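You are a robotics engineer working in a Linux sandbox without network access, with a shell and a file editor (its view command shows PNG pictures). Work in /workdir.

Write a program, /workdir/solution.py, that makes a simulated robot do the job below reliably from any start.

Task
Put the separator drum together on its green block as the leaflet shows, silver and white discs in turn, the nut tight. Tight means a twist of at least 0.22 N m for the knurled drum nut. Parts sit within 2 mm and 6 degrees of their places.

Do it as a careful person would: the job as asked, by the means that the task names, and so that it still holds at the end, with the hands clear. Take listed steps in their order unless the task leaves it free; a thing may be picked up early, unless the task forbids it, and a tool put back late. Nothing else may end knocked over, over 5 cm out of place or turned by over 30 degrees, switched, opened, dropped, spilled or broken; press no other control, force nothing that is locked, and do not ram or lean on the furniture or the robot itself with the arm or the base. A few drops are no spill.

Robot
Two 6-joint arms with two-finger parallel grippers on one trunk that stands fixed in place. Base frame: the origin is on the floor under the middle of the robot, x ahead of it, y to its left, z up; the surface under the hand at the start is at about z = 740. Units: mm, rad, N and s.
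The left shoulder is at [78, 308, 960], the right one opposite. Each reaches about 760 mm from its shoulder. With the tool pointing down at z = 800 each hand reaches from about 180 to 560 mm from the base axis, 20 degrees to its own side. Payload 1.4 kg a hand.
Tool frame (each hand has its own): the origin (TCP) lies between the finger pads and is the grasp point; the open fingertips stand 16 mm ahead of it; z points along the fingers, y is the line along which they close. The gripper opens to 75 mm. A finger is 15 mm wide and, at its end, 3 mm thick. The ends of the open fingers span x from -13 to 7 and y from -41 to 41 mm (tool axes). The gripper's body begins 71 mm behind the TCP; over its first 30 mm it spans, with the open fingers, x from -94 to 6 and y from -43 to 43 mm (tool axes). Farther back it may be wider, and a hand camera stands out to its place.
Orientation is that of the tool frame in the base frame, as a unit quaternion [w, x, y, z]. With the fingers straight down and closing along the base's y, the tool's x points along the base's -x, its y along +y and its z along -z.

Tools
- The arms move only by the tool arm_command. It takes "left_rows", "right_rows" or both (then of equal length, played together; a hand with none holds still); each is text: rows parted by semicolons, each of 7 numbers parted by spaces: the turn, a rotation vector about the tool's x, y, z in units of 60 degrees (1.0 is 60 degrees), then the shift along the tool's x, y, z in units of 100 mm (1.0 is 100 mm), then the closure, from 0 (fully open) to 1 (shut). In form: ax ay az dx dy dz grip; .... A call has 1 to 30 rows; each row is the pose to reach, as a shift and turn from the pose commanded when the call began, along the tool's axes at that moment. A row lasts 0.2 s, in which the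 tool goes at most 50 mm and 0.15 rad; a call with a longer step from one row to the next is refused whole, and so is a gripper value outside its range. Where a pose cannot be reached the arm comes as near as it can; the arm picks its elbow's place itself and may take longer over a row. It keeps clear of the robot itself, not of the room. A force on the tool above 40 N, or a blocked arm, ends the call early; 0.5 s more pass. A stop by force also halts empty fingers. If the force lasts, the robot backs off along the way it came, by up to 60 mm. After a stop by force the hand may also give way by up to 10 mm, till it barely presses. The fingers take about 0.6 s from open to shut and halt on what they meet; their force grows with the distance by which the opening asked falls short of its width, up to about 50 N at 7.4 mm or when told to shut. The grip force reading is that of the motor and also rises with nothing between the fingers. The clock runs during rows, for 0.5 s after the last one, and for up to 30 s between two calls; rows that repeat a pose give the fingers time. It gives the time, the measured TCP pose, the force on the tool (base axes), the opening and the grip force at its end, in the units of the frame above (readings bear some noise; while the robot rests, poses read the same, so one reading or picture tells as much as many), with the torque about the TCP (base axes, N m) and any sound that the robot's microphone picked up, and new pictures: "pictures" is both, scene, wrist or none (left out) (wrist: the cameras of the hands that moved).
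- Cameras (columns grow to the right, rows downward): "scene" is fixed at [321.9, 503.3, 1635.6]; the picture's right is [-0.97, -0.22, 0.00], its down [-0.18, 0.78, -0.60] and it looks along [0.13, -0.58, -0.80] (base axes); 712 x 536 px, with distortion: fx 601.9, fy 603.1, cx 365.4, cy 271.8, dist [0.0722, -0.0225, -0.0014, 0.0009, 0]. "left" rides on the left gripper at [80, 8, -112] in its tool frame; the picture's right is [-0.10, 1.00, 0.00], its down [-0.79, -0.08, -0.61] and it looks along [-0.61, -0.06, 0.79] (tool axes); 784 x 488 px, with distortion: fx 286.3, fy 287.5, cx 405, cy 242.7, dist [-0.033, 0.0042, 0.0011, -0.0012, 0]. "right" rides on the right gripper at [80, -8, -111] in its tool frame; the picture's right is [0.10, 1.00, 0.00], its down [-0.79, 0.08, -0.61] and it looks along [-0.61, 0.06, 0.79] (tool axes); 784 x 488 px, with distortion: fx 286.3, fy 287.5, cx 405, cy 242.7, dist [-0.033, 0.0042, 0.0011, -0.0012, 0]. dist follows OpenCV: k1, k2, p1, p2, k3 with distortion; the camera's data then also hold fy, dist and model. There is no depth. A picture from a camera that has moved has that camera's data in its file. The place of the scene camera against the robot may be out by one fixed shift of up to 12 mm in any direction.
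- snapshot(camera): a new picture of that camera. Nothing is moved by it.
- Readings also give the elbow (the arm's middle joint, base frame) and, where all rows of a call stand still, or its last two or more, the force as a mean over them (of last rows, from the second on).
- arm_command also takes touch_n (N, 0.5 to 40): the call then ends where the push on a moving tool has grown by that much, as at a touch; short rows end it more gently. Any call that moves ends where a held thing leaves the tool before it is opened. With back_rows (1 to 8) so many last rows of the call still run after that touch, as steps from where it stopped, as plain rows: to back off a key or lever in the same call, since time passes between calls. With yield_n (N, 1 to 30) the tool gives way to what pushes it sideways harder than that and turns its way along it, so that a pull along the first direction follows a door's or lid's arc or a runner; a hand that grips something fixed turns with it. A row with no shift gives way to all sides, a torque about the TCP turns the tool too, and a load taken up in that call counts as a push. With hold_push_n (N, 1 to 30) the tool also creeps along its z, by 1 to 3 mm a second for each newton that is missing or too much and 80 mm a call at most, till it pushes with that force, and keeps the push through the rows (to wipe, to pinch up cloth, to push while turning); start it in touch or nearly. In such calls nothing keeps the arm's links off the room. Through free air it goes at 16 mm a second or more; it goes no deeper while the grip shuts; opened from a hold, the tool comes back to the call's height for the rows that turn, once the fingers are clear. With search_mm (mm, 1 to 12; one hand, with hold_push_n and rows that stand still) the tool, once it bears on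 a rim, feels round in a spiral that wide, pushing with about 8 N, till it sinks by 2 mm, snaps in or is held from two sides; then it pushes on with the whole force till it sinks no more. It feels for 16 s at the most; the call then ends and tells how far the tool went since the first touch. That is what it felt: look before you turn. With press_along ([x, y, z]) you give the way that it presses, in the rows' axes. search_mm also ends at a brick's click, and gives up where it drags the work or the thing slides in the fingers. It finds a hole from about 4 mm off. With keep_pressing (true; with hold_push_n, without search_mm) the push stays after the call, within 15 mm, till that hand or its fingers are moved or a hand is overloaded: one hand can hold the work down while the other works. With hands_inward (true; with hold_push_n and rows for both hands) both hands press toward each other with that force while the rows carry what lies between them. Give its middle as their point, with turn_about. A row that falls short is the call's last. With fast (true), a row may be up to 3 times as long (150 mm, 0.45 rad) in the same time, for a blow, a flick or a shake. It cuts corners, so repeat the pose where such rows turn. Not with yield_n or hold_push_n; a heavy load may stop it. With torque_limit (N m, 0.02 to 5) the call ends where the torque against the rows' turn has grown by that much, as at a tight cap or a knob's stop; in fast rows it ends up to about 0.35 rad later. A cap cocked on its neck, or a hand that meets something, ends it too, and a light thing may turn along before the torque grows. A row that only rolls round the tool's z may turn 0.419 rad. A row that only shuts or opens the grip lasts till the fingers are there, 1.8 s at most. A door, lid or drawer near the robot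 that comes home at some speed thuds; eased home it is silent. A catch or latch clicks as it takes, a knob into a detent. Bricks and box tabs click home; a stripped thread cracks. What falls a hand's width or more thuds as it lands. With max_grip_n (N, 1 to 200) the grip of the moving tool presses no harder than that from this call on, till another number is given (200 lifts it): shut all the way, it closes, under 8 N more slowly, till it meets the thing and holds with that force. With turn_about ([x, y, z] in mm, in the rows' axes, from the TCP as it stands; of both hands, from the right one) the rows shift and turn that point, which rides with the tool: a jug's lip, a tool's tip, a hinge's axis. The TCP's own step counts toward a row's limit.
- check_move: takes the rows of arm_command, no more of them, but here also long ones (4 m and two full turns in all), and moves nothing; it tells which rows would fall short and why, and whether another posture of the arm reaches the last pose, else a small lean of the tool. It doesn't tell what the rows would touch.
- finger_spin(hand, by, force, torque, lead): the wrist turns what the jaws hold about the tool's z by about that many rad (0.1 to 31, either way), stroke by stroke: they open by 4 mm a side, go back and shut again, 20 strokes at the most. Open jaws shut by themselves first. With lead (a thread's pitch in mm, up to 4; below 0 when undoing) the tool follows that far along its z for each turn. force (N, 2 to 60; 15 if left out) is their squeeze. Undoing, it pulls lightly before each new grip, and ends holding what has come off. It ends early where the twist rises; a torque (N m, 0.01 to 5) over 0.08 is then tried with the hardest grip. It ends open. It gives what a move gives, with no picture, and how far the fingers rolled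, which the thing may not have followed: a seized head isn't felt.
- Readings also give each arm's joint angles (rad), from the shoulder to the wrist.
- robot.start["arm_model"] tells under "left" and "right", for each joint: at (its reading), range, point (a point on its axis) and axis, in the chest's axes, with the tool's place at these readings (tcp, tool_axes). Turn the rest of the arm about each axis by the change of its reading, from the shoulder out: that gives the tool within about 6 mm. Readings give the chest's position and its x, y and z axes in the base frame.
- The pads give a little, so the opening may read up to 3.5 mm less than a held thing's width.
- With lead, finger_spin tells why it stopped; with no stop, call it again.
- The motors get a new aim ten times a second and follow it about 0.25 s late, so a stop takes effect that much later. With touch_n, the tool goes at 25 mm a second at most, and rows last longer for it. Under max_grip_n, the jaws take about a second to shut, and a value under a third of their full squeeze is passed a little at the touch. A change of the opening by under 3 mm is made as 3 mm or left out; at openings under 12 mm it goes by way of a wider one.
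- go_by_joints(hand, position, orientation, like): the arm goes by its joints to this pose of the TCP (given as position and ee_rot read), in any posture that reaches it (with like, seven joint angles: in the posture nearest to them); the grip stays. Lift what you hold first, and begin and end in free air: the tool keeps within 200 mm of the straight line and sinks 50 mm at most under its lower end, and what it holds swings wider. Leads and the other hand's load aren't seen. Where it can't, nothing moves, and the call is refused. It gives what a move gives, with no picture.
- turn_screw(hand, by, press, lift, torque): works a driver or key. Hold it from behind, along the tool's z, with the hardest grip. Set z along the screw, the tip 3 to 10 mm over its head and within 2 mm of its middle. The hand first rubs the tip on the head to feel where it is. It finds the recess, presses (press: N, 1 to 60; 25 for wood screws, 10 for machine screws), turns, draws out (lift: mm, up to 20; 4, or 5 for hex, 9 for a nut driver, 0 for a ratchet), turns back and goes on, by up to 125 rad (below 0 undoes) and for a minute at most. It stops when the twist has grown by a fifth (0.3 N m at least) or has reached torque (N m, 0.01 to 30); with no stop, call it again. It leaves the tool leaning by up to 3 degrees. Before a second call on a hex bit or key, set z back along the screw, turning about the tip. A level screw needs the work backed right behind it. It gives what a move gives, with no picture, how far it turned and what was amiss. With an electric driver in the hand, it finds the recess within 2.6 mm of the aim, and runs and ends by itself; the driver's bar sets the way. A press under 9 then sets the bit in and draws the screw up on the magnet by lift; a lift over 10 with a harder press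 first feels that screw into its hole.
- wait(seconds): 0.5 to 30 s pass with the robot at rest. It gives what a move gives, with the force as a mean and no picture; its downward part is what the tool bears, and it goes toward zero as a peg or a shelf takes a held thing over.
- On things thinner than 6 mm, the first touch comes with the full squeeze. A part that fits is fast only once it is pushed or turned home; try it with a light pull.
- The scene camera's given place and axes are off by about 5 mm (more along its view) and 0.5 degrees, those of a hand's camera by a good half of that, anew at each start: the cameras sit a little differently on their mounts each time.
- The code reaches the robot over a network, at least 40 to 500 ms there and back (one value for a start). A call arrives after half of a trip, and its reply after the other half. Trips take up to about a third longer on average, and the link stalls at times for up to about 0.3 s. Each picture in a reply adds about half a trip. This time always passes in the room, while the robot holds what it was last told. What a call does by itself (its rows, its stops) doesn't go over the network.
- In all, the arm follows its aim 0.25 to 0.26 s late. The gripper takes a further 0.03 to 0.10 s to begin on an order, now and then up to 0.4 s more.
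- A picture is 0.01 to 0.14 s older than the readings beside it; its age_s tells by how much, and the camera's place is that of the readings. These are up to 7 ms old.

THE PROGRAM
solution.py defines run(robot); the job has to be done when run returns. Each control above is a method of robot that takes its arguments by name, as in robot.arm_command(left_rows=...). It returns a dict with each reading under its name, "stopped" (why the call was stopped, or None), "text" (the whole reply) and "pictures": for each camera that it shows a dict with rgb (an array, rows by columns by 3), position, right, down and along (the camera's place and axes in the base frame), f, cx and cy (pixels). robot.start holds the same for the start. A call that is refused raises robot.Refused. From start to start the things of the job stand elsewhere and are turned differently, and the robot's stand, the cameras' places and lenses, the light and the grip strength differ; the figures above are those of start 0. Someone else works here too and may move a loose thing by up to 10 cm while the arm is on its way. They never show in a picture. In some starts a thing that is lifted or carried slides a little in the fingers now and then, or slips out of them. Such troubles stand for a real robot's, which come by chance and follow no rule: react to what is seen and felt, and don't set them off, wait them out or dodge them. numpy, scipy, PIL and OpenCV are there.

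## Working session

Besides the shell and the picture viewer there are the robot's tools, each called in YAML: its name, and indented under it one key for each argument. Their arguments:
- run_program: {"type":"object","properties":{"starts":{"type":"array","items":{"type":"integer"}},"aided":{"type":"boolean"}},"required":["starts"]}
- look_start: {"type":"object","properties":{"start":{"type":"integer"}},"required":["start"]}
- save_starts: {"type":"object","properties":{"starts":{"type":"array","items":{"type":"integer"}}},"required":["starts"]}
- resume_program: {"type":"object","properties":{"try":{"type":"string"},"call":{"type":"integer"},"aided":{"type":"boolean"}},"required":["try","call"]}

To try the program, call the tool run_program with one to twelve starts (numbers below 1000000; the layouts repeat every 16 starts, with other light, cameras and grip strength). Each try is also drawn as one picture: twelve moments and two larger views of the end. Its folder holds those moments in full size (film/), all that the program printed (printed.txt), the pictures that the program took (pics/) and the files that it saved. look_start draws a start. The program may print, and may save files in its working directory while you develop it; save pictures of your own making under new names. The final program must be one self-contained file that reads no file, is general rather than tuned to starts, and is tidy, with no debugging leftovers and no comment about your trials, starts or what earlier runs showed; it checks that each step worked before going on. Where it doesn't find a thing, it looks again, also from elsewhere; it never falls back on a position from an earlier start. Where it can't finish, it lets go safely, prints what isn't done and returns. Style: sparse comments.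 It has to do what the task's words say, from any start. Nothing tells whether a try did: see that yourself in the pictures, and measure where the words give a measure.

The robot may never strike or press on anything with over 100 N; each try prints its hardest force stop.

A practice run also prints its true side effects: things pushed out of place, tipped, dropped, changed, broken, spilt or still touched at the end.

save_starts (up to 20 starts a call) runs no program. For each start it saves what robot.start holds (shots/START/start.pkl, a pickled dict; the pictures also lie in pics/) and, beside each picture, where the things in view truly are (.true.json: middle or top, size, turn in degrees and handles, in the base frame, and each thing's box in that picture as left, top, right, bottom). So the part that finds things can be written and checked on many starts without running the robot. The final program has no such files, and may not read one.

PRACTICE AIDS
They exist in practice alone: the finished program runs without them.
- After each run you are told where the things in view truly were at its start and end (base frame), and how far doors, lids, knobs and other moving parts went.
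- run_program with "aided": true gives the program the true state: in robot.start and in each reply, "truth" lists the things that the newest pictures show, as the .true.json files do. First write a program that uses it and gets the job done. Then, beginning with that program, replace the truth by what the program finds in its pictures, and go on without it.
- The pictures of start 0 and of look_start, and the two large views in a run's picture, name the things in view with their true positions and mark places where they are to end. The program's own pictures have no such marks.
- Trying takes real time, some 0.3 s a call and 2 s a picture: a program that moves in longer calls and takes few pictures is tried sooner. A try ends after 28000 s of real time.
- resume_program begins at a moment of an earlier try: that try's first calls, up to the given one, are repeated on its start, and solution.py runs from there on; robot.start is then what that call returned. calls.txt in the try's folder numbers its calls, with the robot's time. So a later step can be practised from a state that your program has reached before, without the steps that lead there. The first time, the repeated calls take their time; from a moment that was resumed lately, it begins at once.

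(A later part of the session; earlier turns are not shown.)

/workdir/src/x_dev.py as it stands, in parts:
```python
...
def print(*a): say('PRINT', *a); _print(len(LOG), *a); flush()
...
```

```bash
cd /workdir && cat src/b_vision.py
```

```text
# ---------------------------------------------------------------- shapes

def circle(r, z, count):
    a = np.linspace(0, 2 * np.pi, count, endpoint=False)
    return np.c_[r * np.cos(a), r * np.sin(a), np.full(count, z)], np.c_[-np.sin(a), np.cos(a), 0 * a]


def stroke(start, end, spacing):
    count = int(np.clip(norm(end - start) / spacing, 2, 22))
    along = (np.arange(count)[:, None] + 0.5) / count
    return start + along * (end - start), np.tile(unit(end - start), (count, 1))


class Round:
    """A turned part given by its section (radius, height), anticlockwise.

    Creases index the corners that always show, contours those that show only against the background,
    flanks the sides that give a silhouette; skin is a circle on the surface where its colour is read.
    """

    def __init__(self, section, creases, contours, flanks, skin):
        self.section, self.creases, self.contours, self.flanks = np.array(section, float), creases, contours, flanks
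        self.radius, self.height = self.section.max(axis=0)
        self.skin = circle(*skin, 36)[0]
        solid = np.zeros((int(self.height * 4) + 4, int(self.radius * 4) + 4), np.uint8)
        cv2.fillPoly(solid, [np.round(self.section * 4 + [0, 1]).astype(np.int32)], 1)
        self.solid = cv2.erode(solid, np.ones((3, 3), np.uint8)) > 0

    def contains(self, points):
        row = np.clip(points[..., 2] * 4 + 1.5, 0, self.solid.shape[0] - 1).astype(int)
        column = np.minimum(np.hypot(points[..., 0], points[..., 1]) * 4 + 0.5, self.solid.shape[1] - 1).astype(int)
        return self.solid[row, column]

    def edges(self, eye):
        lines = []
        for i in self.creases + self.contours:
            r, z = self.section[i]
            points, tangents = circle(r, z, int(np.clip(3 * r, 24, 72)))
            if i in self.contours:
                outward, rise = points[:, :2] @ eye[:2] / r - r, eye[2] - z
                before, after = self.section[i] - self.section[i - 1], self.section[i + 1] - self.section[i]
                keep = (before[1] * outward > before[0] * rise) != (after[1] * outward > after[0] * rise)
                points, tangents = points[keep], tangents[keep]
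            lines.append((points, tangents))
        for i in self.flanks:
            (r0, z0), (r1, z1) = self.section[i:i + 2]
            cosine = (r0 + (r1 - r0) / (z1 - z0) * (eye[2] - z0)) / max(np.hypot(eye[0], eye[1]), 1e-6)
            for side in (-1, 1) if abs(cosine) < 0.95 else ():
                a = np.arctan2(eye[1], eye[0]) + side * np.arccos(cosine)
                way = np.array([np.cos(a), np.sin(a), 0])
                lines.append(stroke(r0 * way + z0 * UP, r1 * way + z1 * UP, 2.2))
        return lines


class Blocky:
    """Boxes (half x, half y, bottom, top) less hollows; rims (half x, half y, height, post) show as edges.

    A slab (half x, half y, half height, rounding) shows only against the background.
    """

    def __init__(self, boxes, hollows, rims, skin, slab=None):
        self.boxes, self.hollows, self.slab, self.lines = boxes, hollows, slab, []
        self.radius = max(np.hypot(box[0], box[1]) for box in boxes)
        self.height = max(box[3] for box in boxes)
        self.skin = circle(*skin, 36)[0]
        for a, b, z, post in rims:
            corners = np.array([[a, b, z], [-a, b, z], [-a, -b, z], [a, -b, z]], float)
            for start, end in zip(corners, np.roll(corners, -1, axis=0)):
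                self.lines.append(stroke(start + 0.06 * (end - start), end - 0.06 * (end - start), 2.2))
                if post:
                    self.lines.append(stroke(start, start + post * UP, 1.2))

    def contains(self, points):
        x, y, z = np.abs(points[..., 0]), np.abs(points[..., 1]), points[..., 2]

        def within(boxes, skin):
            return np.any([(x < a - skin) & (y < b - skin) & (z > low + skin) & (z < high - skin)
                           for a, b, low, high in boxes], axis=0)
        return within(self.boxes, 0.3) & ~within(self.hollows, -0.3)

    def edges(self, eye):
        lines = list(self.lines)
        if self.slab:
            *half, rounding = self.slab
            middle, inner = UP * half[2], np.array(half) - rounding
            for signs in ((1, 0, 1), (1, 0, -1), (-1, 0, 1), (-1, 0, -1), (0, 1, 1), (0, 1, -1), (0, -1, 1), (0, -1, -1)):
                corner, along = inner * signs, inner * np.equal(signs, 0)
                normal = unit(np.cross(along, eye - middle - corner))
                normal *= np.sign(normal @ corner)
                if (normal * corner).min() >= 0:
                    lines.append(stroke(*(middle + corner + rounding * normal + end * along for end in (-1, 1)), 2.2))
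        return lines


def hidden(points, eye, shape, pose):
    """Which of the points lie behind the shape, seen from the eye."""
    start, way = pose.into(points), unit(eye - points) @ pose.R
    middle, size = UP * shape.height / 2, np.hypot(shape.radius, shape.height / 2)
    along = np.sum((middle - start) * way, axis=1)
    near = (norm(start + along[:, None] * way - middle) < size) & (along > -size)
    result = np.zeros(len(points), bool)
    if near.any():
        t = np.maximum(along[near] - size, 1.0)[:, None] + np.arange(0, 2 * size, 1.2)
        result[near] = shape.contains(start[near, None] + t[..., None] * way[near, None]).any(axis=1)
    return result


def hand_hulls(opening):
    """Convex pieces of a hand, as corner points in its tool frame."""
    cuts = [(16, -5, 2.7), (-12, -25, 7.4), (-30, -38, 15), (-50, -64, 24), (-72, -94, 24)]
    rings = [[(6.5, 0, z), (6.5, thick, z), (far, 0, z), (far, min(thick, 6), z)] for z, far, thick in cuts]
    hulls = [(np.array(a + b) + [0, opening / 2, 0]) * [1, side, 1] for side in (-1, 1) for a, b in zip(rings, rings[1:])]
    return hulls + [np.array([(x, y, z) for x in (8, -94) for y in (-50, 50) for z in (-68, -125)], float)]


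def finger_edges(opening):
    """The fingers' outlines as the hand's own camera sees them, in the tool frame."""
    outer = [(6.5, 2.47, 15), (6.5, 5.19, 0), (6.5, 7.37, -12), (6.5, 14.96, -30), (6.5, 23.26, -50)]
    pairs = [*zip(outer, outer[1:]), ((-8.32, 0, 12), (-33.82, 0, -25)), ((6.5, 0.6, 14.87), (6.5, 2.4, 14.87))]
    return [stroke(*((np.array(pair) + [0, opening / 2, 0]) * [1, side, 1]), 2.2) for side in (-1, 1) for pair in pairs]


# ---------------------------------------------------------------- pictures

class Sighting:
    """A fitted pose with its score and its normal equations (info, pull) about the expected pose."""

    def __init__(self, pose, score=0.0, share=0.0, info=None, pull=None, strain=0.0):
        self.pose, self.score, self.share, self.info, self.pull, self.strain = pose, score, share, info, pull, strain


class View:
    def __init__(self, picture):
        self.focal = np.array([picture["f"], picture.get("fy", picture["f"])])
        self.middle = np.array([picture["cx"], picture["cy"]])
        self.dist = np.array(picture.get("dist", np.zeros(5)), float)
        axes = np.array([picture[key] for key in ("right", "down", "along")]).T
        self.camera = Pose(rot(rotvec(axes)), picture["position"])
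        self.smooth = cv2.GaussianBlur(picture["rgb"].astype(np.float32), (0, 0), 0.7)
        self.free = np.zeros(self.smooth.shape[:2], np.uint8)
        self.free[4:-4, 4:-4] = 1
        self.grain = None

    def project(self, points):
        local = self.camera.into(points)
        depth = np.maximum(local[..., 2], 5.0)
        x, y = np.clip(local[..., 0] / depth, -2.2, 2.2), np.clip(local[..., 1] / depth, -2.2, 2.2)
        k1, k2, p1, p2, k3 = self.dist
        r2 = x * x + y * y
        gain = 1 + r2 * (k1 + r2 * (k2 + r2 * k3))
        bent = np.stack([x * gain + 2 * p1 * x * y + p2 * (r2 + 2 * x * x),
                         y * gain + p1 * (r2 + 2 * y * y) + 2 * p2 * x * y], axis=-1)
        return bent * self.focal + self.middle

    def gradient(self, points):
        """Pixels per mm: for each point a 2 x 3 matrix."""
        return np.stack([self.project(points + 0.1 * axis) - self.project(points) for axis in np.eye(3)], axis=-1) / 0.1

    def on_level(self, uv, z):
        matrix = np.array([[self.focal[0], 0, self.middle[0]], [0, self.focal[1], self.middle[1]], [0, 0, 1]])
        xy = cv2.undistortPoints(np.array(uv, float).reshape(-1, 1, 2), matrix, self.dist)[:, 0]
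        rays = np.c_[xy, np.ones(len(xy))] @ self.camera.R.T
        return self.camera.p + rays * ((z - self.camera.p[2]) / np.minimum(rays[:, 2], -0.05))[:, None]

    def sample(self, image, uv, mode=cv2.INTER_LINEAR):
        if len(uv) == 0:
            return np.zeros(uv.shape[:-1] + image.shape[2:])
        flat = uv.reshape(len(uv), -1, 2).astype(np.float32)
        return cv2.remap(image, flat, None, mode).reshape(uv.shape[:-1] + image.shape[2:])

    def shows(self, uv):
        return self.sample(self.free, uv, cv2.INTER_NEAREST) > 0

    def blank(self, hulls, margin):
        for hull in hulls:
            if self.camera.into(hull)[:, 2].min() > 10:
                corners = cv2.convexHull(np.round(self.project(hull)).astype(np.int32))
                cv2.fillConvexPoly(self.free, corners, 0)
                cv2.polylines(self.free, [corners], True, 0, 2 * margin)

    def visible(self, points, bodies):
        seen = self.shows(self.project(points))
        for shape, pose in bodies:
            seen[seen] = ~hidden(points[seen], self.camera.p, shape, pose)
        return seen

    def trace(self, points, tangents):
        uv = self.project(points)
        return uv, unit(self.project(points + 0.2 * tangents) - uv)[:, ::-1] * [-1, 1]

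    def outline(self, shape, pose, others=()):
        """Visible edge points and tangents in the shape's frame, and their share of those that face the camera."""
        points, tangents = (np.vstack(column) for column in zip(*shape.edges(pose.into(self.camera.p))))
        facing = ~hidden(pose.out(points), self.camera.p, shape, pose)
        points, tangents = points[facing], tangents[facing]
        seen = self.visible(pose.out(points), others)
        return points[seen], tangents[seen], seen.mean()

    def colours(self, shape, pose, others=()):
        points = pose.out(shape.skin)
        return self.sample(self.smooth, self.project(points[self.visible(points, [(shape, pose), *others])]))

    def edge_near(self, uv, normals, reach):
        """Offset along each normal to the likeliest edge within reach (pixels), and its strength from 0 to 1."""
        offsets = np.arange(-np.ceil(reach) - 1.5, np.ceil(reach) + 1.6, 0.5)
        line = uv[:, None] + offsets[:, None] * normals[:, None]
        side = (normals[:, ::-1] * [1, -1])[:, None]
        colours = sum(self.sample(self.smooth, line + s * side) for s in (-1, 0, 1)) / 3
        contrast = norm(colours[:, 3:-1] - colours[:, 1:-3]) / (colours[:, 2:-2].mean(axis=2) + 60)
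        light = (colours + 1) ** 1.6
        slope = norm(light[:, 2:] - light[:, :-2])
        left, mid, right = slope[:, :-2], slope[:, 1:-1], slope[:, 2:]
        peak = (mid >= left) & (mid > right) & self.shows(line[:, 2:-2])
        where = offsets[2:-2] + 0.25 * (right - left) / np.maximum(2 * mid - left - right, 1e-6) * peak
        strength = peak * np.clip((contrast - 0.015) / (contrast + 0.04), 0, 1)
        best = np.argmax(strength * np.exp(-2 * (where / reach) ** 2), axis=1)[:, None]
        return np.take_along_axis(where, best, 1)[:, 0], np.take_along_axis(strength, best, 1)[:, 0]

    def agreement(self, uv, normals):
        """How well the picture's gradients follow the normals, from -1 to 1."""
        if self.grain is None:
            soft = cv2.GaussianBlur(self.smooth, (0, 0), 0.6)
            gx, gy = (cv2.Sobel(soft, cv2.CV_32F, *d) / (soft.mean(axis=2, keepdims=True) + 60) for d in ((1, 0), (0, 1)))
            doubled = np.dstack([(gx * gx - gy * gy).sum(axis=2), (2 * gx * gy).sum(axis=2)])
            doubled *= (self.free / (norm(doubled) + 0.06))[..., None]
            self.grain = cv2.GaussianBlur(doubled.astype(np.float32), (0, 0), 1.0)
        grain = self.sample(self.grain, uv)
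        return grain[..., 0] * (normals[:, 0] ** 2 - normals[:, 1] ** 2) + grain[..., 1] * 2 * normals[:, 0] * normals[:, 1]

    def slide(self, shape, pose, offsets, others=()):
        """The agreement of the shape's outline with the picture for each shift in pixels."""
        points, tangents, share = self.outline(shape, pose, others)
        if len(points) < 15:
            return np.zeros(len(offsets))
        thin = max(1, len(points) // 90)
        uv, normals = self.trace(pose.out(points[::thin]), tangents[::thin] @ pose.R.T)
        return self.agreement(uv + offsets[:, None], normals).mean(axis=1) * share ** 0.3

    def fit(self, shape, expected, spread, start, others=(), reaches=(4, 3, 2.5, 2, 1.5, 1.5)):
        """Refines start on the picture's edges; spread is the covariance about the expected pose."""
        pose, prior = start, np.linalg.inv(spread + 1e-9 * np.eye(6))
        for count, reach in enumerate(reaches):
            if count % 3 == 0:
                local, tangents, share = self.outline(shape, pose, others)
                if len(local) < 15:
                    return Sighting(pose)
            points = pose.out(local)
            uv, normals = self.trace(points, tangents @ pose.R.T)
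            offset, strength = self.edge_near(uv, normals, reach)
            strength = strength * np.clip(0.3 + 1.4 * self.agreement(uv + offset[:, None] * normals, normals), 0, 1)
            push = np.einsum("ni,nij->nj", normals, self.gradient(points))
            J = np.c_[push, np.cross(points - pose.p, push)]
            off, step = pose.minus(expected), np.zeros(6)
            for _ in range(3):
                weight = strength / (1 + ((offset - J @ step) / (reach / 3)) ** 2) * min(3, 400 / len(J))
                info, pull = J.T @ (J * weight[:, None]), J.T @ (weight * (offset + J @ off))
                step = np.linalg.solve(info + prior, pull) - off
            pose = expected.nudged(off + step)
        score = np.mean(strength * np.exp(-((offset - J @ step) / 0.9) ** 2))
        return Sighting(pose, score, share, info, pull, (off + step) @ prior @ (off + step))

    def track(self, shape, expected, spread, others=()):
        """The best fit within the spread."""
        arm = expected.R @ UP * shape.height / 3
        G = self.gradient(expected.p + arm)
        H = np.c_[G, np.cross(arm, G)]
        blur = H @ spread @ H.T + np.eye(2)
        reach = np.minimum(3.5 * np.sqrt(np.diag(blur)), 70)
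        offsets = np.stack(np.meshgrid(*(np.arange(-(r // 1.5), r // 1.5 + 1) * 1.5 for r in reach)), -1).reshape(-1, 2)
        strain = np.sum(offsets @ np.linalg.inv(blur) * offsets, axis=1)
        offsets, strain = offsets[strain < 14], strain[strain < 14]
        scores = self.slide(shape, expected, offsets, others) - 0.005 * strain
        fits = []
        for i in peaks(offsets, scores, 4, 3):
            if scores[i] > 0.7 * scores.max() or not fits:
                start = expected.nudged(spread @ H.T @ np.linalg.solve(blur, offsets[i]))
                fits.append(self.fit(shape, expected, spread, start, others))
        return max(fits, key=lambda fit: fit.score - 0.003 * fit.strain)


def peaks(places, scores, apart, count):
    """Indices of the best scores whose places lie apart."""
    left, found = np.ones(len(scores), bool), []
    while left.any() and len(found) < count:
        found.append(np.flatnonzero(left)[np.argmax(scores[left])])
        left &= norm(places - places[found[-1]]) > apart
    return found
```

```bash
cd /workdir && cat src/x_dev.py; cat xshort.py xdrop.py; cat t32.py; cat chk.py; cat sm.sh ev.sh; ls runs | tail -20
```

```text
import pickle, time, traceback, io, os
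np.set_printoptions(precision=1, suppress=True, linewidth=200)
LOG, EVENTS, SHOTS, BASE, T0 = [], [], [], [0], time.time()
NAMES = {'green drum block': BLOCK, 'drum bottom': BOTTOM, 'rubber sealing ring': RING, 'disc holder': HOLDER, 'silver disc': DISC, 'white disc': DISC, 'red dividing cone': CONE, 'drum cover': COVER, 'knurled drum nut': NUT}
_print = print
def say(*a): EVENTS.append('%3d ' % len(LOG) + ' '.join(str(x) for x in a))
def print(*a): say('PRINT', *a); _print(len(LOG), *a); flush()
def flush(): open('events.txt', 'w').write('\n'.join(EVENTS) + '\n')
class Spy:
    def __init__(s, robot): s.robot, s.start, s.Refused = robot, robot.start, robot.Refused; s.keep('start', {}, robot.start)
    def keep(s, name, kw, r):
        c = dict(r); c['pictures'] = {k: dict(p, rgb=cv2.imencode('.png', p['rgb'])[1]) for k, p in (r.get('pictures') or {}).items()}
        LOG.append((name, kw, c)); s.last = r
    def __getattr__(s, name):
        def call(**kw):
            r = getattr(s.robot, name)(**kw); s.keep(name, kw, r)
            extra = [l for l in r['text'].split('\n') if not l.startswith(('t:', 'left_', 'right_', 'chest', 'picture', 'Picture', 'right joints allow', 'left joints allow'))]
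            if r['stopped'] or extra: say('!!', name, r['stopped'], extra)
            return r
        return call
def truth_of(thing, truth):
    c = thing.pose.out(UP * thing.shape.height / 2); ts = [t for t in truth or [] if NAMES.get(t['name']) is thing.kind]
    return min(ts, key=lambda t: norm(c - t['centre'])) if ts else None
def TR(): return LOG[-1][2].get('truth') or next((l[2]['truth'] for l in LOG[::-1] if l[2].get('truth')), None)
def _wrap(cls, name, after, before=None):
    f = getattr(cls, name)
    def g(self, *a, **k):
        ctx = dict(pose=self.pose) if cls is Arm else {}
        if before: before(self, *a, **k)
        r = f(self, *a, **k); after and after(self, r, ctx, *a, **k); return r
    setattr(cls, name, g)
def _moved(arm, r, ctx, *goals, **k):
    say('move', arm.side[0], 't%.0f' % arm.reply['t'], goals[-1].p, 'd', goals[-1].p - ctx['pose'].p, 'err', arm.pose.minus(goals[-1]) * [1, 1, 1, 57, 57, 57], 'lag', ((arm.aim - arm.q) * 1000).round().astype(int))
_wrap(Arm, 'move', _moved)
_wrap(Arm, 'set_opening', lambda arm, r, ctx, *a: say('grip', arm.side[0], np.array(a[:2]), arm.opening, arm.reply[arm.side + '_grasp_force'], 'shift', arm.pose.p - ctx['pose'].p))
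_wrap(Arm, 'torque', lambda arm, r, ctx: say('twist %.2f' % r, 'lag %.0f' % ((arm.aim - arm.q)[5] * 1000)))
_look = Hands.look
def look(self, arm, *a, **k):
    before = arm.pose; v = _look(self, arm, *a, **k); truth = TR(); W = self.world
    say('look', arm.side[0], 'jump', arm.pose.p - before.p, ' '.join('%s%d/%d' % (t.kind.name.split()[-1][:3], 100 * t.seen.score, t.seen.strain) for t in W.things if t.seen and (t.kind is not DISC or t in a)), *['UNSEEN:' + t.name for t in a if not t.seen])
    b = W.parts[BLOCK][0]; tb = b.found and truth_of(b, truth)
    for a in self.arms.values():
        if a.held:
            h = a.held; t = truth_of(h, truth)
            say('  held', h.kind.name, 'seen%d' % (100 * h.seen.score) if h.seen else 'UNSEEN', 'local', h.local.p, 'at', h.pose.p, 'tilt %.1f' % h.pose.tilt, 'open', a.opening, *(('true tilt', t['tilt'], 'err', h.pose.out(UP * h.shape.height / 2) - t['centre'] - (b.pose.p + 12 * UP - tb['centre'] if tb else 0)) if t else ()))
    SHOTS.append((len(LOG) - 1, arm.side, (v.camera.R, v.camera.p), cv2.imencode('.png', v.free)[1], [(t.kind.name, t.pose.R, t.pose.p, bool(t.seen)) for t in W.things]))
    return v
Hands.look = look
def _observe(W, view, lens, focus, f=World.observe):
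    old = {t: t.local for t in focus}; f(W, view, lens, focus)
    for t, l in old.items():
        d = t.local.minus(l)
        if norm(d[:3]) > 2.5 or norm(d[3:]) > .07: say('  ASTRAY', t.name, d * [1, 1, 1, 57, 57, 57])
World.observe = _observe
def _discover(W, view, lens, kind, anywhere, f=World.discover):
    m, t0 = W.missing(kind), time.time(); f(W, view, lens, kind, anywhere)
    for t in m:
        if t.found: tt = truth_of(t, TR()); say('found', t.name, 'anywhere' * int(anywhere), t.pose.p, 'tilt %.0f' % t.pose.tilt, '%.2f' % t.seen.score, tt and (t.pose.out(UP * t.shape.height / 2) - tt['centre'], tt['tilt']))
World.discover = _discover
_wrap(Hands, 'plan', lambda J, r, ctx, *a: say('PLAN', r[0].name, r[0].pose.p, r[1].side, 'swing %.0f' % (r[2] - r[1].heading(r[0].pose.p)), 'pitch', r[3], np.array(r[0].pips[-8:]), (truth_of(r[0], TR()) or {}).get('name')))
def _foot(view, bottom, f=foot_scores):
    s = f(view, bottom); t = truth_of(bottom, TR()); r = np.abs(wrap(np.arange(90) - s.argmax(), 90)) > 8
    say('foot', s.argmax(), '%.2f %.2f' % (s.max(), s[r].max()), t and 'true %.0f' % ((t['yaw'] - bottom.pose.yaw) % 90)); return s
foot_scores = _foot
_wrap(Arm, 'dip', lambda arm, r, ctx, local, z, slack: say('dip', r, '%.1f -> %.1f' % (ctx['pose'].out(local)[2] - z, arm.pose.out(local)[2] - z), arm.pose.out(local) - ctx['pose'].out(local), 'lag', ((arm.aim - arm.q) * 1000).round().astype(int)))
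_wrap(Arm, 'shake', lambda arm, r, ctx, *a: say('shake', arm.pose.p - ctx['pose'].p))
def _trim(arm, local, target, within, f=Arm.trim):
    m, n = arm.miss(local, target), len(LOG); f(arm, local, target, within); say('trim %.2f -> %.2f in %d' % (m, arm.miss(local, target), len(LOG) - n))
Arm.trim = _trim
_wrap(Hands, 'descend', lambda J, r, ctx, *a: r or say('MISSED', a[4]))
def report(J, thing):
    truth = TR(); t = truth_of(thing, truth); k = truth_of(thing.parent or J.block, truth)
    say('== REPORT', thing.kind.name, 'seen' if thing.seen else 'UNSEEN', 'local', thing.local.p, 'tilt %.1f' % thing.local.tilt, t and (t['name'], (np.array(t['centre']) - (k['centre'] if k else 0))[:2], t['foot_top_z'], t['tilt'], t['yaw']))
def _seat(J, arm, part, *a, f=Job.check_seat):
    pin = part.pin; part.pin = lambda *a: (report(J, part), pin(*a))
    try: f(J, arm, part, *a)
    except Trouble: report(J, part); raise
    finally: del part.pin
Job.check_seat = _seat
_wrap(Job, 'ring_seated', lambda J, r, ctx: [say('ring_seated', r)] + [report(J, t) for t in (J.ring, J.cover) if t.fitted])
_GLOBAL = {k: v for k, v in list(globals().items()) if isinstance(v, (type, Kind)) and getattr(v, '__module__', '') == Job.__module__}
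class _P(pickle.Pickler):
    def persistent_id(s, o):
        if isinstance(o, Spy): return 'robot'
        if isinstance(o, Round) or isinstance(o, Blocky):
            for k, v in _GLOBAL.items():
                if isinstance(v, Kind) and v.shape is o: return 'shape:' + k
        for k, v in _GLOBAL.items():
            if v is o: return k
def checkpoint(J):
    n = BASE[0] + len(LOG) - 1; f = io.BytesIO(); _P(f).dump(J); open('ck%d.pkl' % n, 'wb').write(f.getvalue()); say('CHECKPOINT call', n, 'real %.0f' % (time.time() - T0)); flush()
_wrap(Job, 'persist', None, lambda J, step, d: (say('STEP', step.__name__, [getattr(x, 'name', x) for x in d]), checkpoint(J)))
_wrap(Hands, 'find', None, lambda J, kind: J.world.missing(kind) and len(LOG) > 12 and checkpoint(J))
def restore(robot, path):
    class U(pickle.Unpickler):
        def persistent_load(s, k): return robot if k == 'robot' else _GLOBAL[k[6:]].shape if k.startswith('shape:') else _GLOBAL[k]
    BASE[0] = int(path.split('ck')[-1][:-4])
    J = U(open('/workdir/runs/' + path, 'rb')).load(); n = len(EVENTS); new = _Job(type('F', (), dict(start=pickle.load(open('/workdir/shots/0/start.pkl', 'rb'))))); del EVENTS[n:]
    J.cover = J.world.parts[COVER][0]
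    for a, b in [(J, new), (J.world, new.world), *zip(J.arms.values(), new.arms.values()), *[(t, new.block) for ts in J.world.parts.values() for t in ts]]:
        for k, v in vars(b).items(): vars(a).setdefault(k, v)
    return J
def excess(J): say('EXCESS', ' '.join('%s %.2f(%.2f)' % (t.kind.name.split()[-1][:3], 100 * t.excess.share, 100 * J.world.belief.P[t.excess.index[0], t.excess.index[0]] ** .5) for t in J.world.things))
_wrap(Job, 'finish', None, excess)
def guarded(f):
    def run(robot):
        try: f(Spy(robot))
        except Exception: say(traceback.format_exc()); _print(traceback.format_exc()[-600:])
        finally: pickle.dump((LOG, SHOTS), open('log.pkl', 'wb')); flush()
    return run
_run, _Job = run, Job
def resumed(path):
    def f(robot):
        global Job
        Job = lambda robot: restore(robot, path)
        _run(robot)
    return guarded(f)
run = guarded(_run)
Job.tighten_nut = lambda J: J.centre_ring()
Job.tighten_nut = lambda J: J.centre_ring()
_dropped, _take = {}, Hands.take
def take(J, arm, thing, heading, pitch):
    _take(J, arm, thing, heading, pitch)
    key = (thing.kind.name, len(J.done) if thing.kind is DISC else 0)
    if key in _dropped or thing.kind is BOTTOM or (thing.kind is DISC and len(J.done) not in (3, 8)): return
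    _dropped[key] = 1
    rng = np.random.default_rng(int(abs(thing.pose.p[0]) * 1000)); up = rng.uniform(5, 30)
    arm.move(arm.pose + np.r_[rng.normal(0, 1.5, 2), up]); say('HARNESS drop', thing.name, 'from %.0f' % (30 + up))
    with suppress(Trouble): arm.set_opening(GRIPS[thing.kind].width + 7)
    arm.move(arm.pose + UP * 40); arm.set_opening(0)
    checkpoint(J)
    raise Trouble('HARNESS: the %s left the tool' % thing.name)
Hands.take = take
# first dip of each disc on the tube: outcome, dip displacement, true offset of disc from the holder before the dip
import re,glob,pickle,numpy as np
np.set_printoptions(precision=1,suppress=True)
rows=[]
for d in sorted(glob.glob('runs/03[34]_start*')):
    E=open(d+'/events.txt').read().split('\n'); idx=None
    for i,l in enumerate(E):
        m=re.search(r"STEP fit_part \['disc', (\d)\]",l)
        if m: idx=int(m.group(1)); dips=0
        elif 'STEP' in l: idx=None
        if idx is None: continue
        if ' PLAN ' in l: side,pitch=re.search(r'(left|right) swing \S+ pitch (\d+)',l).groups()
        if ' held ' in l: held=l
        if ' look ' in l: look=l
        if ' dip ' in l:
            dips+=1
            if dips==2:
                e=[float(x) for x in re.findall(r'-?[\d.]+',held.split('err')[-1])[:3]] if 'err' in held else [np.nan]*3
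                m=re.search(r'dip (\w+) (\S+) -> (\S+)',l); miss=any('MISSED' in x for x in E[i+1:i+3])
                rows.append((idx,m.group(1)=='True',miss,float(m.group(2)),float(m.group(3)),*e,side=='left',int(pitch),int(re.search(r'seen(\d+)',held).group(1)) if 'seen' in held else 0,'hol' in look,'bot' in look.split('UNSEEN')[0],int(d[-2:]),int(l.split()[0])))
R=np.array(rows,float)
for k in range(7):
    X=R[R[:,0]==k]; print(k,len(X),'dip ok %d missed %d'%(X[:,1].sum(),X[:,2].sum()),'err',np.nanmean(X[:,5:8],0),np.nanstd(X[:,5:8],0),'score %.0f hol %d bot %d'%(X[:,10].mean(),X[:,11].sum(),X[:,12].sum()))
print(R[R[:,2]==1][:,[0,3,4,5,6,7,8,9,10,13,14]])
# chk.py RUN : per start: true order/height of the discs, misses, troubles
import re,sys,glob
for d in sorted(glob.glob(f'/workdir/runs/{sys.argv[1]}_start*'),key=lambda s:int(s.split('start')[-1])):
    E=open(d+'/events.txt').read().split('\n'); out=[]; step=None; miss={}
    for l in E:
        if ' STEP ' in l: step=l.split('STEP ')[1].replace('fit_','').replace('part','').replace("'",'').replace(' ','')
        if 'MISSED' in l: miss[step]=miss.get(step,0)+1
        m=re.search(r"REPORT (disc|red cone|disc holder) (seen|UNSEEN).*\('(\w+)[^']*', array\(\[(.*?)\]\), \[([\d.]+), ([\d.]+)\], ([\d.]+)",l)
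        if m: out.append(m.group(3)[0].upper()+'%d'%(float(m.group(5))-700))
    nud=sum('ring_seated False' in l for l in E); sh=sum(' shake ' in l for l in E)
    print(d.split('start')[-1],' '.join(out),'| miss',' '.join('%s:%d'%(k[:12],v) for k,v in miss.items()),'| nudges',nud,'shakes',sh)
# sm.sh RUN : summary of a run
for d in /workdir/runs/$1*; do echo "## $d"; grep -E "$2PRINT|!!|Traceback|Error|REPORT|MISSED|foot|ASTRAY|UNSEEN|EXCESS|anywhere" $d/events.txt | sed -E "s/ +/ /g; s/\[ /[/g; s/array//g" | cut -c1-170; done
# ev.sh RUN [from [to]] : compact events
awk -v a=${2:-0} -v b=${3:-99999} '($1+0>=a && $1+0<=b) || $1+0==0' /workdir/runs/$1*/events.txt | sed -E "s/ dis[0-9]+\/[0-9]+//g; s/ +/ /g; s/\[ /[/g; s/\{'speed.*//; s/ lag \[[^]]*\]$LAG//" | cut -c1-190
034_start44
034_start45
034_start46
034_start47
034_start48
034_start49
034_start50
034_start51
034_start52
034_start53
034_start54
034_start55
035_start56
035_start57
035_start58
035_start59
035_start60
035_start61
035_start62
035_start63
```

```bash
cd /workdir && cat rp2.py dev.py show.py ck.py; grep -h " PLAN disc" runs/03[345]_start*/events.txt | python3 -c "
import sys,re,numpy as np
S,W=[],[]
for l in sys.stdin:
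    m=re.search(r'pitch \d+ \[(.*?)\] (\w+)',l)
    if m and m.group(1).strip():
        v=np.median([float(x) for x in m.group(1).split()]); (S if m.group(2)=='silver' else W).append(v)
print(np.sort(S)[:10],len(S),np.sort(W)[-10:],len(W))"
```

```text
# rp2.py RUN [n [tag [solution]]] : replay logged replies through the current dev build (synced by commanded pose) -> runs/rpNNNtag
import sys,pickle,glob,cv2,os,numpy as np,importlib.util
L,_=pickle.load(open(glob.glob(f'/workdir/runs/{sys.argv[1]}*/log.pkl')[0],'rb')); N=min(len(L),int(sys.argv[2]) if len(sys.argv)>2 else 9999); del _
sp=importlib.util.spec_from_file_location('solution',sys.argv[4] if len(sys.argv)>4 else '/workdir/solution.py'); S=importlib.util.module_from_spec(sp); sys.modules['solution']=S; sp.loader.exec_module(S)
def dec(r): return dict(r,pictures={k:dict(p,rgb=cv2.imdecode(p['rgb'],1)) for k,p in r['pictures'].items()})
def told(r,side): w,x,y,z=r[side+'_ee_rot']; return S.Pose(S.Rotation.from_quat([x,y,z,w]).as_matrix(),r[side+'_position'])
def step(C,kw):
    side='left' if 'left_rows' in kw else 'right'; rows=np.array([[float(x) for x in r.split()] for r in kw[side+'_rows'].split(';')]); r=rows[-1]
    C[side]=C[side]@S.Pose(S.rot(r[:3]*np.pi/3),r[3:6]*100)
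    k='look' if 'pictures' in kw else 'grip' if 'max_grip_n' in kw and np.abs(rows[:,:6]).max()<1e-4 else 'pulse' if len(rows)<=3 else 'move'
    return side,k,C[side],r[6]
C={s:told(L[0][2],s) for s in ('left','right')}; INFO=[None]
for name,kw,r in L[1:]: INFO.append(step(C,kw) if name=='arm_command' else (None,)*4)
class R:
    class Refused(Exception): pass
    def __init__(s): s.start=dec(L[0][2]); s.i=0; s.C={k:told(L[0][2],k) for k in C}; s.lost=0; s.look={}
    def arm_command(s,**kw):
        side,k,c,g=step(s.C,kw)
        if s.i>=N-1 or s.lost>25: raise KeyboardInterrupt
        for j in range(s.i+1,min(N,s.i+40)):
            s2,k2,c2,g2=INFO[j]
            if s2 is None: continue
            d=c.minus(c2); near=s2==side and abs(g-g2)<.02 and S.norm(d[:3])<(45 if k in('look','grip') else 22) and S.norm(d[3:])<.12
            if near and k==k2: s.i=j; s.lost=0; break
            if k=='pulse' or (k=='look' and s2==side and not near): s.lost+=1; break
        else: s.lost+=1
        S.NOW[0]=s.i+1
        if k=='look':
            if INFO[s.i][:2]==(side,'look'): s.look[side]=s.i
            return dec(L[s.look[side]][2])
        return dict(L[s.i][2],pictures={})
S.NOW=[0]; S.say=lambda *a:S.EVENTS.append('%3d/%d '%(len(S.LOG),S.NOW[0])+' '.join(str(x) for x in a)); S.checkpoint=lambda J:None
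d='/workdir/runs/rp'+sys.argv[1][:3]+(sys.argv[3] if len(sys.argv)>3 else ''); os.makedirs(d,exist_ok=True); os.chdir(d)
try: S.run(R())
except KeyboardInterrupt: pass
import pickle,json,time,sys,os
exec(''.join(open('/workdir/src/'+f).read() for f in ('a_arm.py','b_vision.py','c_world.py','d_hand.py','e_job.py') if os.path.exists('/workdir/src/'+f)))
from mont import mont
np.set_printoptions(precision=2,suppress=True,linewidth=200)
NAMES={'green drum block':BLOCK,'drum bottom':BOTTOM,'rubber sealing ring':RING,'disc holder':HOLDER,'silver disc':DISC,'white disc':DISC,'red dividing cone':CONE,'drum cover':COVER,'knurled drum nut':NUT}
def draw(v,items,scale=1,col=(255,0,255)):
    im=np.clip(v.smooth,0,255).astype(np.uint8); im[v.free==0]=im[v.free==0]//2+np.array([40,0,0],np.uint8)
    im=cv2.resize(im,None,fx=scale,fy=scale,interpolation=cv2.INTER_CUBIC)
    for i,(sh,po) in enumerate(items):
        P,_,_=v.outline(sh,po,items[:i]+items[i+1:])
        for u in v.project(po.out(P)): cv2.circle(im,tuple(np.round((u+.5)*scale-.5).astype(int)),1 if scale>2 else 0,col,-1)
    return im
def err(thing,truth):
    c=thing.pose.out(UP*thing.shape.height/2); ts=[t for t in truth if NAMES.get(t['name']) is thing.kind]
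    if not ts: return None,None
    t=min(ts,key=lambda t:norm(c-t['centre'])); return c-t['centre'],t
class Fake:
    def __init__(s,start): s.start=start
KN={k.name:k for k in KINDS}
def load(run):
    import glob
    return pickle.load(open(glob.glob(f'/workdir/runs/{run}*/log.pkl')[0],'rb'))
def picture(LOG,i,side): 
    p=dict(LOG[i][2]['pictures'][side]); p['rgb']=cv2.imdecode(p['rgb'],1); return p
def shot(LOG,SHOTS,n):
    """n = the number shown in events.txt"""
    i,side,cam,free,things=[s for s in SHOTS if s[0]==n-1][0]
    p=picture(LOG,i,side); v=View(p); v.camera=Pose(*cam); v.free=cv2.imdecode(free,0); v.rgb=p['rgb']; v.truth=LOG[i][2].get('truth')
    return v,[(KN[t[0]],Pose(t[1],t[2]),t[3]) for t in things]
from dev import *
# show.py run kind half scale overlay n1 n2 ...
run,kind,half,scale,over=sys.argv[1],sys.argv[2],int(sys.argv[3]),float(sys.argv[4]),int(sys.argv[5]); L,S=load(run); ims=[]
for n in sys.argv[6:]:
    v,T=shot(L,S,int(n)); items=[(k.shape,p) for k,p,_ in T]
    for o in ([0,1] if over==2 else [over]):
        im=draw(v,items,scale) if o else cv2.resize(v.rgb,None,fx=scale,fy=scale,interpolation=cv2.INTER_CUBIC)
        if kind!='all':
            k,p,_=[t for t in T if kind in t[0].name][0]; c=v.project(p.out(UP*k.shape.height*.5)); c=np.clip(c,half,[784-half,488-half])
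            x0,y0=((c-half)*scale).astype(int); im=im[y0:y0+int(2*half*scale),x0:x0+int(2*half*scale)][::-1,::-1].copy()
        else: im=im[:int(360*scale)].copy()
        cv2.putText(im,n,(5,18),0,.6,(255,255,0),2); ims.append(im)
mont(ims,'v/a.png',cols=max(1,min(len(ims),1600//ims[0].shape[1])))
"""restore a checkpoint offline:  from ck import *;  J=ck('033_start28/ck273.pkl')"""
import pickle
_s=''.join(open('/workdir/src/'+f).read() for f in ('a_arm.py','b_vision.py','c_world.py','d_hand.py','e_job.py'))
exec(_s)
np.set_printoptions(precision=2,suppress=True,linewidth=200)
def ck(path):
    G=globals()
    class U(pickle.Unpickler):
        def persistent_load(s,k): return None if k=='robot' else G[k[6:]].shape if k.startswith('shape:') else G[k]
    return U(open('/workdir/runs/'+path,'rb')).load()
[0.2  0.6  0.85 1.1  1.35 1.4  1.45 1.45 1.45 1.45] 113 [1.15 1.2  1.2  1.2  1.4  1.5  1.8  1.85 2.2  4.45] 92
```

```bash
cd /workdir && python3 t32.py; n=$(grep -n "STEP fit_part \['disc', 5\]" runs/034_start46/events.txt | cut -d: -f1); sed -n "$n,+42p" runs/034_start46/events.txt | sed -E "s/ +/ /g; s/\[ /[/g" | cut -c1-200
```

```text
0 24 dip ok 24 missed 0 err [-0.2  0.3  0.7] [0.6 0.6 0.5] score 62 hol 24 bot 14
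1 24 dip ok 24 missed 0 err [-0.1 -0.1  0.6] [0.6 0.6 0.5] score 61 hol 15 bot 20
2 24 dip ok 22 missed 2 err [-0.4  0.7  0.9] [0.5 0.5 0.5] score 61 hol 15 bot 12
3 24 dip ok 22 missed 2 err [-0.6  0.6  0.8] [0.7 0.7 0.4] score 61 hol 6 bot 15
4 24 dip ok 21 missed 3 err [-0.7  0.8  0.9] [0.6 0.7 0.5] score 60 hol 2 bot 13
5 23 dip ok 14 missed 9 err [-1.   1.4  1.2] [0.6 0.7 0.5] score 58 hol 2 bot 16
6 23 dip ok 20 missed 3 err [-0.7  0.9  0.9] [0.6 0.5 0.4] score 59 hol 0 bot 13
[[  5.   13.    6.   -1.1   1.3   1.5   1.   20.   61.   18.  296. ]
 [  6.   11.1   4.6  -1.    1.2   0.6   1.   20.   68.   18.  336. ]
 [  5.   11.7   7.3  -0.7   1.1   1.3   1.   25.   63.   21.  339. ]
 [  2.   12.7   7.   -0.3   1.2   0.9   1.   25.   59.   25.  227. ]
 [  5.   11.6   6.2  -1.1   2.    0.8   1.   25.   60.   25.  329. ]
 [  6.   11.6   6.9  -0.6   0.9   0.9   1.   25.   56.   25.  362. ]
 [  3.   10.3   6.4  -1.5   1.4   0.7   1.   25.   65.   28.  235. ]
 [  4.   12.8   7.5  -0.8   2.2   1.1   1.   25.   62.   29.  268. ]
 [  5.   12.1   7.6  -1.4   2.2   1.5   1.   25.   63.   29.  301. ]
 [  3.   10.2   7.8  -2.3   1.7   1.8   1.   30.   62.   30.  235. ]
 [  6.   10.7   7.6  -2.2   1.5   1.4   1.   30.   63.   30.  322. ]
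 [  4.   12.9   6.   -1.1  -1.1   0.4   0.   35.   61.   43.  278. ]
 [  5.   10.2   7.3  -0.4   1.5   0.6   1.   40.   55.   43.  314. ]
 [  5.   11.6   8.   -2.2   2.8   1.9   1.   25.   57.   45.  256. ]
 [  5.   13.    7.5   0.1   1.7   1.3   1.   25.   60.   48.  288. ]
 [  5.   13.3   6.1  -2.1   1.5   1.9   1.   20.   57.   50.  289. ]
 [  4.   12.5   5.4  -0.5   0.7   1.1   1.   20.   69.   51.  293. ]
 [  2.   11.5   6.5  -0.9   1.3   2.    1.   25.   51.   55.  176. ]
 [  5.   12.1   8.2  -1.9   2.5   1.6   1.   25.   54.   55.  263. ]]
264 STEP fit_part ['disc', 5]
264 CHECKPOINT call 263 real 691
264 PLAN disc [510.4 95. 762.4] left swing -15 pitch 30 [-0.6 -2.5 -2.6 -2.3 -2.1 -1.8 -1.7 -1.4] white disc
265 move l t554 [463.6 -62. 885.8] d [0. 0. 0.] err [0.3 -0.3 0.7 -0.1 -0.1 0. ] lag [1 -37 -20 16 1 1]
266 grip l [70] 70.3 0.0 shift [-0. 0. 0.2]
267 move l t560 [504.4 100.1 807.8] d [40.5 162.3 -78.9] err [-2.9 2.3 -2.6 -0.2 0.3 0.1] lag [-3 31 -2 -8 -8 -12]
268 look l jump [0.7 -0.6 1.6] blo58/1 con72/2 rin58/0 cov34/1 dis61/3
269 move l t563 [504.1 100.2 781.8] d [1.9 -1.5 -25. ] err [-1.8 1. 1. 0.1 -0. -0. ] lag [7 31 5 -15 10 -11]
270 look l jump [0. -0.1 -1.7] blo64/0 con69/7 rin59/0 cov34/0 dis59/1
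271 move l t566 [504. 100.2 769.8] d [1.7 -0.9 -11.4] err [-0.1 -0.3 2.2 -0. -0.1 0. ] lag [6 27 -21 -20 -13 11]
271 dip True 2.2 -> 2.2 [0. 0. 0.] lag [6 27 -21 -20 -13 11]
272 grip l [0 25] 46.5 20.9 shift [1.6 -1. 0.4]
273 move l t571 [505.5 99. 802.3] d [0. 0. 30.] err [1.7 -0.7 2. -0.1 -0.4 0. ] lag [-1 -33 -18 15 0 1]
274 look l jump [0.2 -0.2 1. ] blo58/2 con71/1 hol39/4 rin58/0 cov34/0
274 held disc seen58 local [0.1 -0. 11.8] at [512. 94.3 795.1] tilt 0.4 open 46.5 true tilt 0 err [-1.2 1.1 0.1]
275 move l t578 [467.3 -65.4 878.5] d [-40.1 -163.5 73.1] err [-0.3 1.1 -0.4 0.2 0.1 0. ] lag [7 25 16 -23 11 14]
276 look l jump [-0.1 0.3 -1.2] blo52/0 hol42/1 rin53/0 nut70/0 cov52/0 UNSEEN:drum bottom
276 held disc seen57 local [0.1 0. 11.9] at [471.4 -67.9 866.6] tilt 0.4 open 46.5 true tilt 0 err [0.2 0.7 0.6]
277 move l t582 [467.3 -65.5 856.9] d [0.3 -1.4 -20. ] err [0.2 -0.2 2. 0.1 0.1 0.2] lag [7 23 27 -30 -14 10]
278 move l t584 [467.3 -65.6 838.9] d [-0.2 0.1 -20. ] err [-0.2 -0.5 1.3 -0.1 -0.1 0.1] lag [6 26 17 -20 -14 -15]
279 move l t586 [467.3 -65.6 837.8] d [0.2 0.5 -2.4] err [-0.5 0.3 0.1 0. -0. -0.1] lag [-7 27 11 -17 -11 -11]
280 look l jump [0.2 0.1 -0.3] blo52/2 rin47/0 nut64/0 cov50/0 UNSEEN:drum bottom
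280 held disc seen58 local [0. 0. 12.] at [471.5 -69.2 827.2] tilt 0.2 open 46.5 true tilt 0 err [-0.7 0.5 0.2]
281 move l t588 [468.2 -66.4 828.8] d [1.2 -1.2 -8.7] err [1.2 0.5 2.8 0.1 -0.4 0.2] lag [-7 29 -20 -20 6 13]
283 trim 1.15 -> 0.36 in 2
284 look l jump [0. -0.2 0.8] blo53/3 rin46/0 nut66/0 cov47/2 UNSEEN:drum bottom
284 held disc seen59 local [0. 0. 12.] at [473.3 -70.6 821.6] tilt 0.2 open 46.5 true tilt 1 err [0.1 0.2 0.6]
286 dip True 14.1 -> 1.2 [-2.6 2.2 -12.9] lag [0 30 -4 -3 0 0]
287 move l t597 [467.2 -65.8 812.6] d [1. -1.4 -6.6] err [-0.4 0.8 -0.8 0.2 0.1 -0. ] lag [0 -39 14 -20 2 14]
289 grip l [66.4] 66.5 0.2 shift [0.1 -0.1 0.4]
290 move l t602 [467.2 -65.3 884.4] d [0. 0. 71.6] err [1.2 -1.1 1.1 -0.3 -0.4 0. ] lag [0 -35 -24 25 2 0]
291 look l jump [-0. 0.3 0.2] blo48/0 hol43/1 rin57/0 nut70/0 cov52/0 bot55/0 dis65/0
291 == REPORT disc seen local [0.1 0.5 40.2] tilt 0.1 ('white disc', array([1., 1.]), [796.0, 808.0], 0, 14.0)
291 STEP fit_part ['disc', 6]
291 CHECKPOINT call 290 real 751
291 PLAN disc [580.5 116.5 762. ] left swing 0 pitch 30 [2.3 2.3 2.5 2.3 1.3 1.5 1.6 2.2] silver disc
292 move l t606 [468.3 -66.1 885.6] d [0. 0. 0.] err [0.5 -0.5 1.9 -0.1 -0.1 -0. ] lag [1 -38 -14 11 2 0]
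293 grip l [70] 70.6 0.1 shift [-0.1 0.1 -0. ]
294 move l t612 [573.4 119.2 807.5] d [104.6 185.7 -80. ] err [-0.8 -0.9 -3.4 0. 0.5 0.2] lag [-9 14 25 -24 -12 8]
295 look l jump [0.2 -0.7 0.2] blo41/0 dis62/1
296 move l t615 [573.2 119.1 781.5] d [0.4 1.6 -22.8] err [-1.9 -0.6 0.8 -0. 0.5 0.2] lag [-9 26 19 -29 13 -19]
297 look l jump [0.3 0.2 0.1] con61/0 dis64/1
298 move l t618 [573.1 119.1 769.5] d [1.4 0.5 -12.9] err [-1.5 0.2 0. -0. 0.4 0.3] lag [-7 25 18 -26 12 -18]
```

```bash
cd /workdir && grep -h " PLAN disc" runs/03[45]_start*/events.txt | python3 -c "
import sys,re,numpy as np
S,W=[],[]
for l in sys.stdin:
    m=re.search(r'pitch \d+ \[(.*?)\] (\w+)',l)
    if m and m.group(1).strip():
        v=np.median([float(x) for x in m.group(1).split()]); (S if m.group(2)=='silver' else W).append(v)
print(np.sort(S)[:10],len(S),np.sort(W)[-10:],len(W))"; sh ev.sh 034_start45 246 266; grep -n " look " runs/034_start45/events.txt | awk -F: '$2+0>=246 && $2+0<=266' | sed -E "s/ +/ /g" | cut -c1-200
```

```text
[0.2  0.6  0.85 1.1  1.35 1.4  1.45 1.45 1.45 1.45] 68 [-0.85 -0.2   0.1   0.2   0.4   0.4   0.6   0.6   0.7   0.9 ] 59
246 move l t542 [433.8 -101.9 875.7] d [-76.4 -249.5 75.9] err [-1.8 1.8 -1.7 0.4 0.1 -0.4]
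247 look l jump [0.1 0.5 -0.9] blo44/2 hol57/1 rin54/1 nut64/0 cov44/0 bot51/0
247 held disc seen52 local [-2.4 0.3 10. ] at [436.7 -104.2 865.1] tilt 0.5 open 46.1 true tilt 1 err [-1.4 2.6 1.2]
248 move l t545 [433.6 -101.7 853. ] d [1.6 -2.1 -20. ] err [-0.2 -1. 1.9 -0. -0.1 -0.3]
249 move l t547 [433.5 -101.8 835.1] d [0.1 0.9 -19.9] err [0.6 -0.7 1.7 -0.1 -0.1 -0.1]
250 look l jump [0.4 0.4 -0.2] blo45/2 rin54/0 nut65/0 cov47/0 bot37/0
250 held disc seen60 local [-2.3 0.3 9.9] at [439.1 -106.6 828.7] tilt 0.2 open 46.1 true tilt 0 err [-1.9 2.2 1.8]
251 move l t550 [434.3 -102.7 826.1] d [-0.2 -0.7 -10.5] err [-0.4 -0.1 0.9 -0.1 0. 0. ]
251 trim 0.50 -> 0.50 in 0
252 look l jump [0.3 0.5 -0.3] blo44/0 rin51/0 nut65/0 cov50/0 UNSEEN:drum bottom
252 held disc seen57 local [-2.3 0.3 9.9] at [438.9 -107. 818.8] tilt 0.1 open 46.1 true tilt 0 err [-2.2 2.8 1.9]
256 dip False 11.6 -> 8.0 [-0.4 0.4 -3.6]
257 shake [0.1 -0.1 0. ]
257 MISSED [0. 0. 67.3]
258 move l t563 [433.3 -101.7 826. ] d [-0.6 0.4 2.9] err [0.5 0.1 -1.7 0.1 0. -0.2]
259 trim 0.94 -> 0.68 in 1
260 look l jump [-0.2 -0.6 0.4] blo44/1 rin52/0 nut63/0 cov50/0 UNSEEN:drum bottom
260 held disc seen58 local [-2.3 0.3 9.9] at [438.1 -106.6 817.5] tilt 0.3 open 46.1 true tilt 0 err [-2. 2.2 1.6]
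261 dip True 10.3 -> 1.8 [-1.5 1.6 -8.5]
262 move l t569 [433.2 -102.1 809.7] d [1.3 -1.6 -7.3] err [-0.6 1. -0.3 0.2 0.3 0.3]
264 grip l [66.4] 66.1 0.0 shift [0.6 -0.7 1. ]
265 move l t575 [433. -101.5 884.9] d [0. 0. 75.1] err [0.2 -0.4 -0.5 -0.2 -0.1 -0.1]
266 look l jump [0.1 0.3 -0.6] blo43/1 hol61/4 rin56/1 nut64/0 cov45/0 bot46/0
266 == REPORT disc seen local [-0.4 0.2 41.1] tilt 0.2 ('white disc', array([0., 0.]), [796.0, 808.0], 0, -45.0)
266 STEP fit_part ['disc', 6]
266 CHECKPOINT call 265 real 765
266 PLAN disc [494.9 68.7 762. ] left swing 0 pitch 25 [1.9 2.5 2.5 2.5 1.9 1.8 1.8 1. ] silver disc
329:247 look l jump [ 0.1 0.5 -0.9] blo44/2 hol57/1 rin54/1 nut64/0 cov44/0 bot51/0
333:250 look l jump [ 0.4 0.4 -0.2] blo45/2 rin54/0 nut65/0 cov47/0 bot37/0
337:252 look l jump [ 0.3 0.5 -0.3] blo44/0 rin51/0 nut65/0 cov50/0 UNSEEN:drum bottom
344:260 look l jump [-0.2 -0.6 0.4] blo44/1 rin52/0 nut63/0 cov50/0 UNSEEN:drum bottom
350:266 look l jump [ 0.1 0.3 -0.6] blo43/1 hol61/4 rin56/1 nut64/0 cov45/0 bot46/0 dis56/2
```

```bash
cd /workdir && grep " PLAN disc" runs/03[45]_start*/events.txt | python3 -c "
import sys,re,numpy as np
for l in sys.stdin:
    m=re.search(r'pitch \d+ \[(.*?)\] (\w+)',l)
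    if m and m.group(1).strip():
        v=np.median([float(x) for x in m.group(1).split()])
        if (m.group(2)=='silver' and v<1.2) or (m.group(2)!='silver' and v>-1): print(re.sub(' +',' ',l.strip().replace('/events.txt','').replace('runs/',''))[:150])
"; OMP_NUM_THREADS=1 timeout 200 python3 show.py 034_start45 bottom 90 4 2 250 252 266
```

```text
034_start49:286 PLAN disc [525.8 159. 762.7] left swing 0 pitch 20 [-0.9] white disc
034_start53:257 PLAN disc [503.9 123.3 762.4] left swing 0 pitch 25 [-2.1 -2. -1.3 -0.7 0.5 -0.7 -0.8 -0.9] white disc
035_start56:308 PLAN disc [436.9 296.7 762.3] left swing 0 pitch 30 [ 1. 0.1 -0.2 0.2 0.7 1.8 1.7 1.8] silver disc
035_start56:373 PLAN disc [481.6 128.2 760.5] left swing 15 pitch 30 [0.9] white disc
035_start56:405 PLAN disc [522.7 141.5 762. ] left swing 30 pitch 30 [0.1 0.2 1.2] silver disc
035_start56:429 PLAN disc [482.5 126.9 761.2] left swing 0 pitch 30 [0.7] white disc
035_start56:440 PLAN disc [484.2 123.9 761.9] left swing 0 pitch 30 [0.6] white disc
035_start56:452 PLAN disc [484.2 124. 762.2] left swing 0 pitch 30 [0.4] white disc
035_start56:464 PLAN disc [484.2 124.2 762.2] left swing 0 pitch 30 [0.2] white disc
035_start56:476 PLAN disc [484.7 124.4 762. ] left swing 0 pitch 30 [-0.2] white disc
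035_start56:488 PLAN disc [484.6 124.3 762.5] left swing 0 pitch 30 [0.6] white disc
035_start56:500 PLAN disc [485. 124.8 762.2] left swing 0 pitch 30 [0.1] white disc
035_start56:512 PLAN disc [485.3 125. 762.2] left swing 0 pitch 30 [0.4] white disc
035_start57:298 PLAN disc [438.4 236.3 762.1] left swing 0 pitch 25 [0.7 1.2 0.3 0.8 1. 1.5 2.1 2. ] silver disc
035_start59:171 PLAN disc [403.8 135.6 757.8] right swing 0 pitch 30 [0.6] silver disc
```

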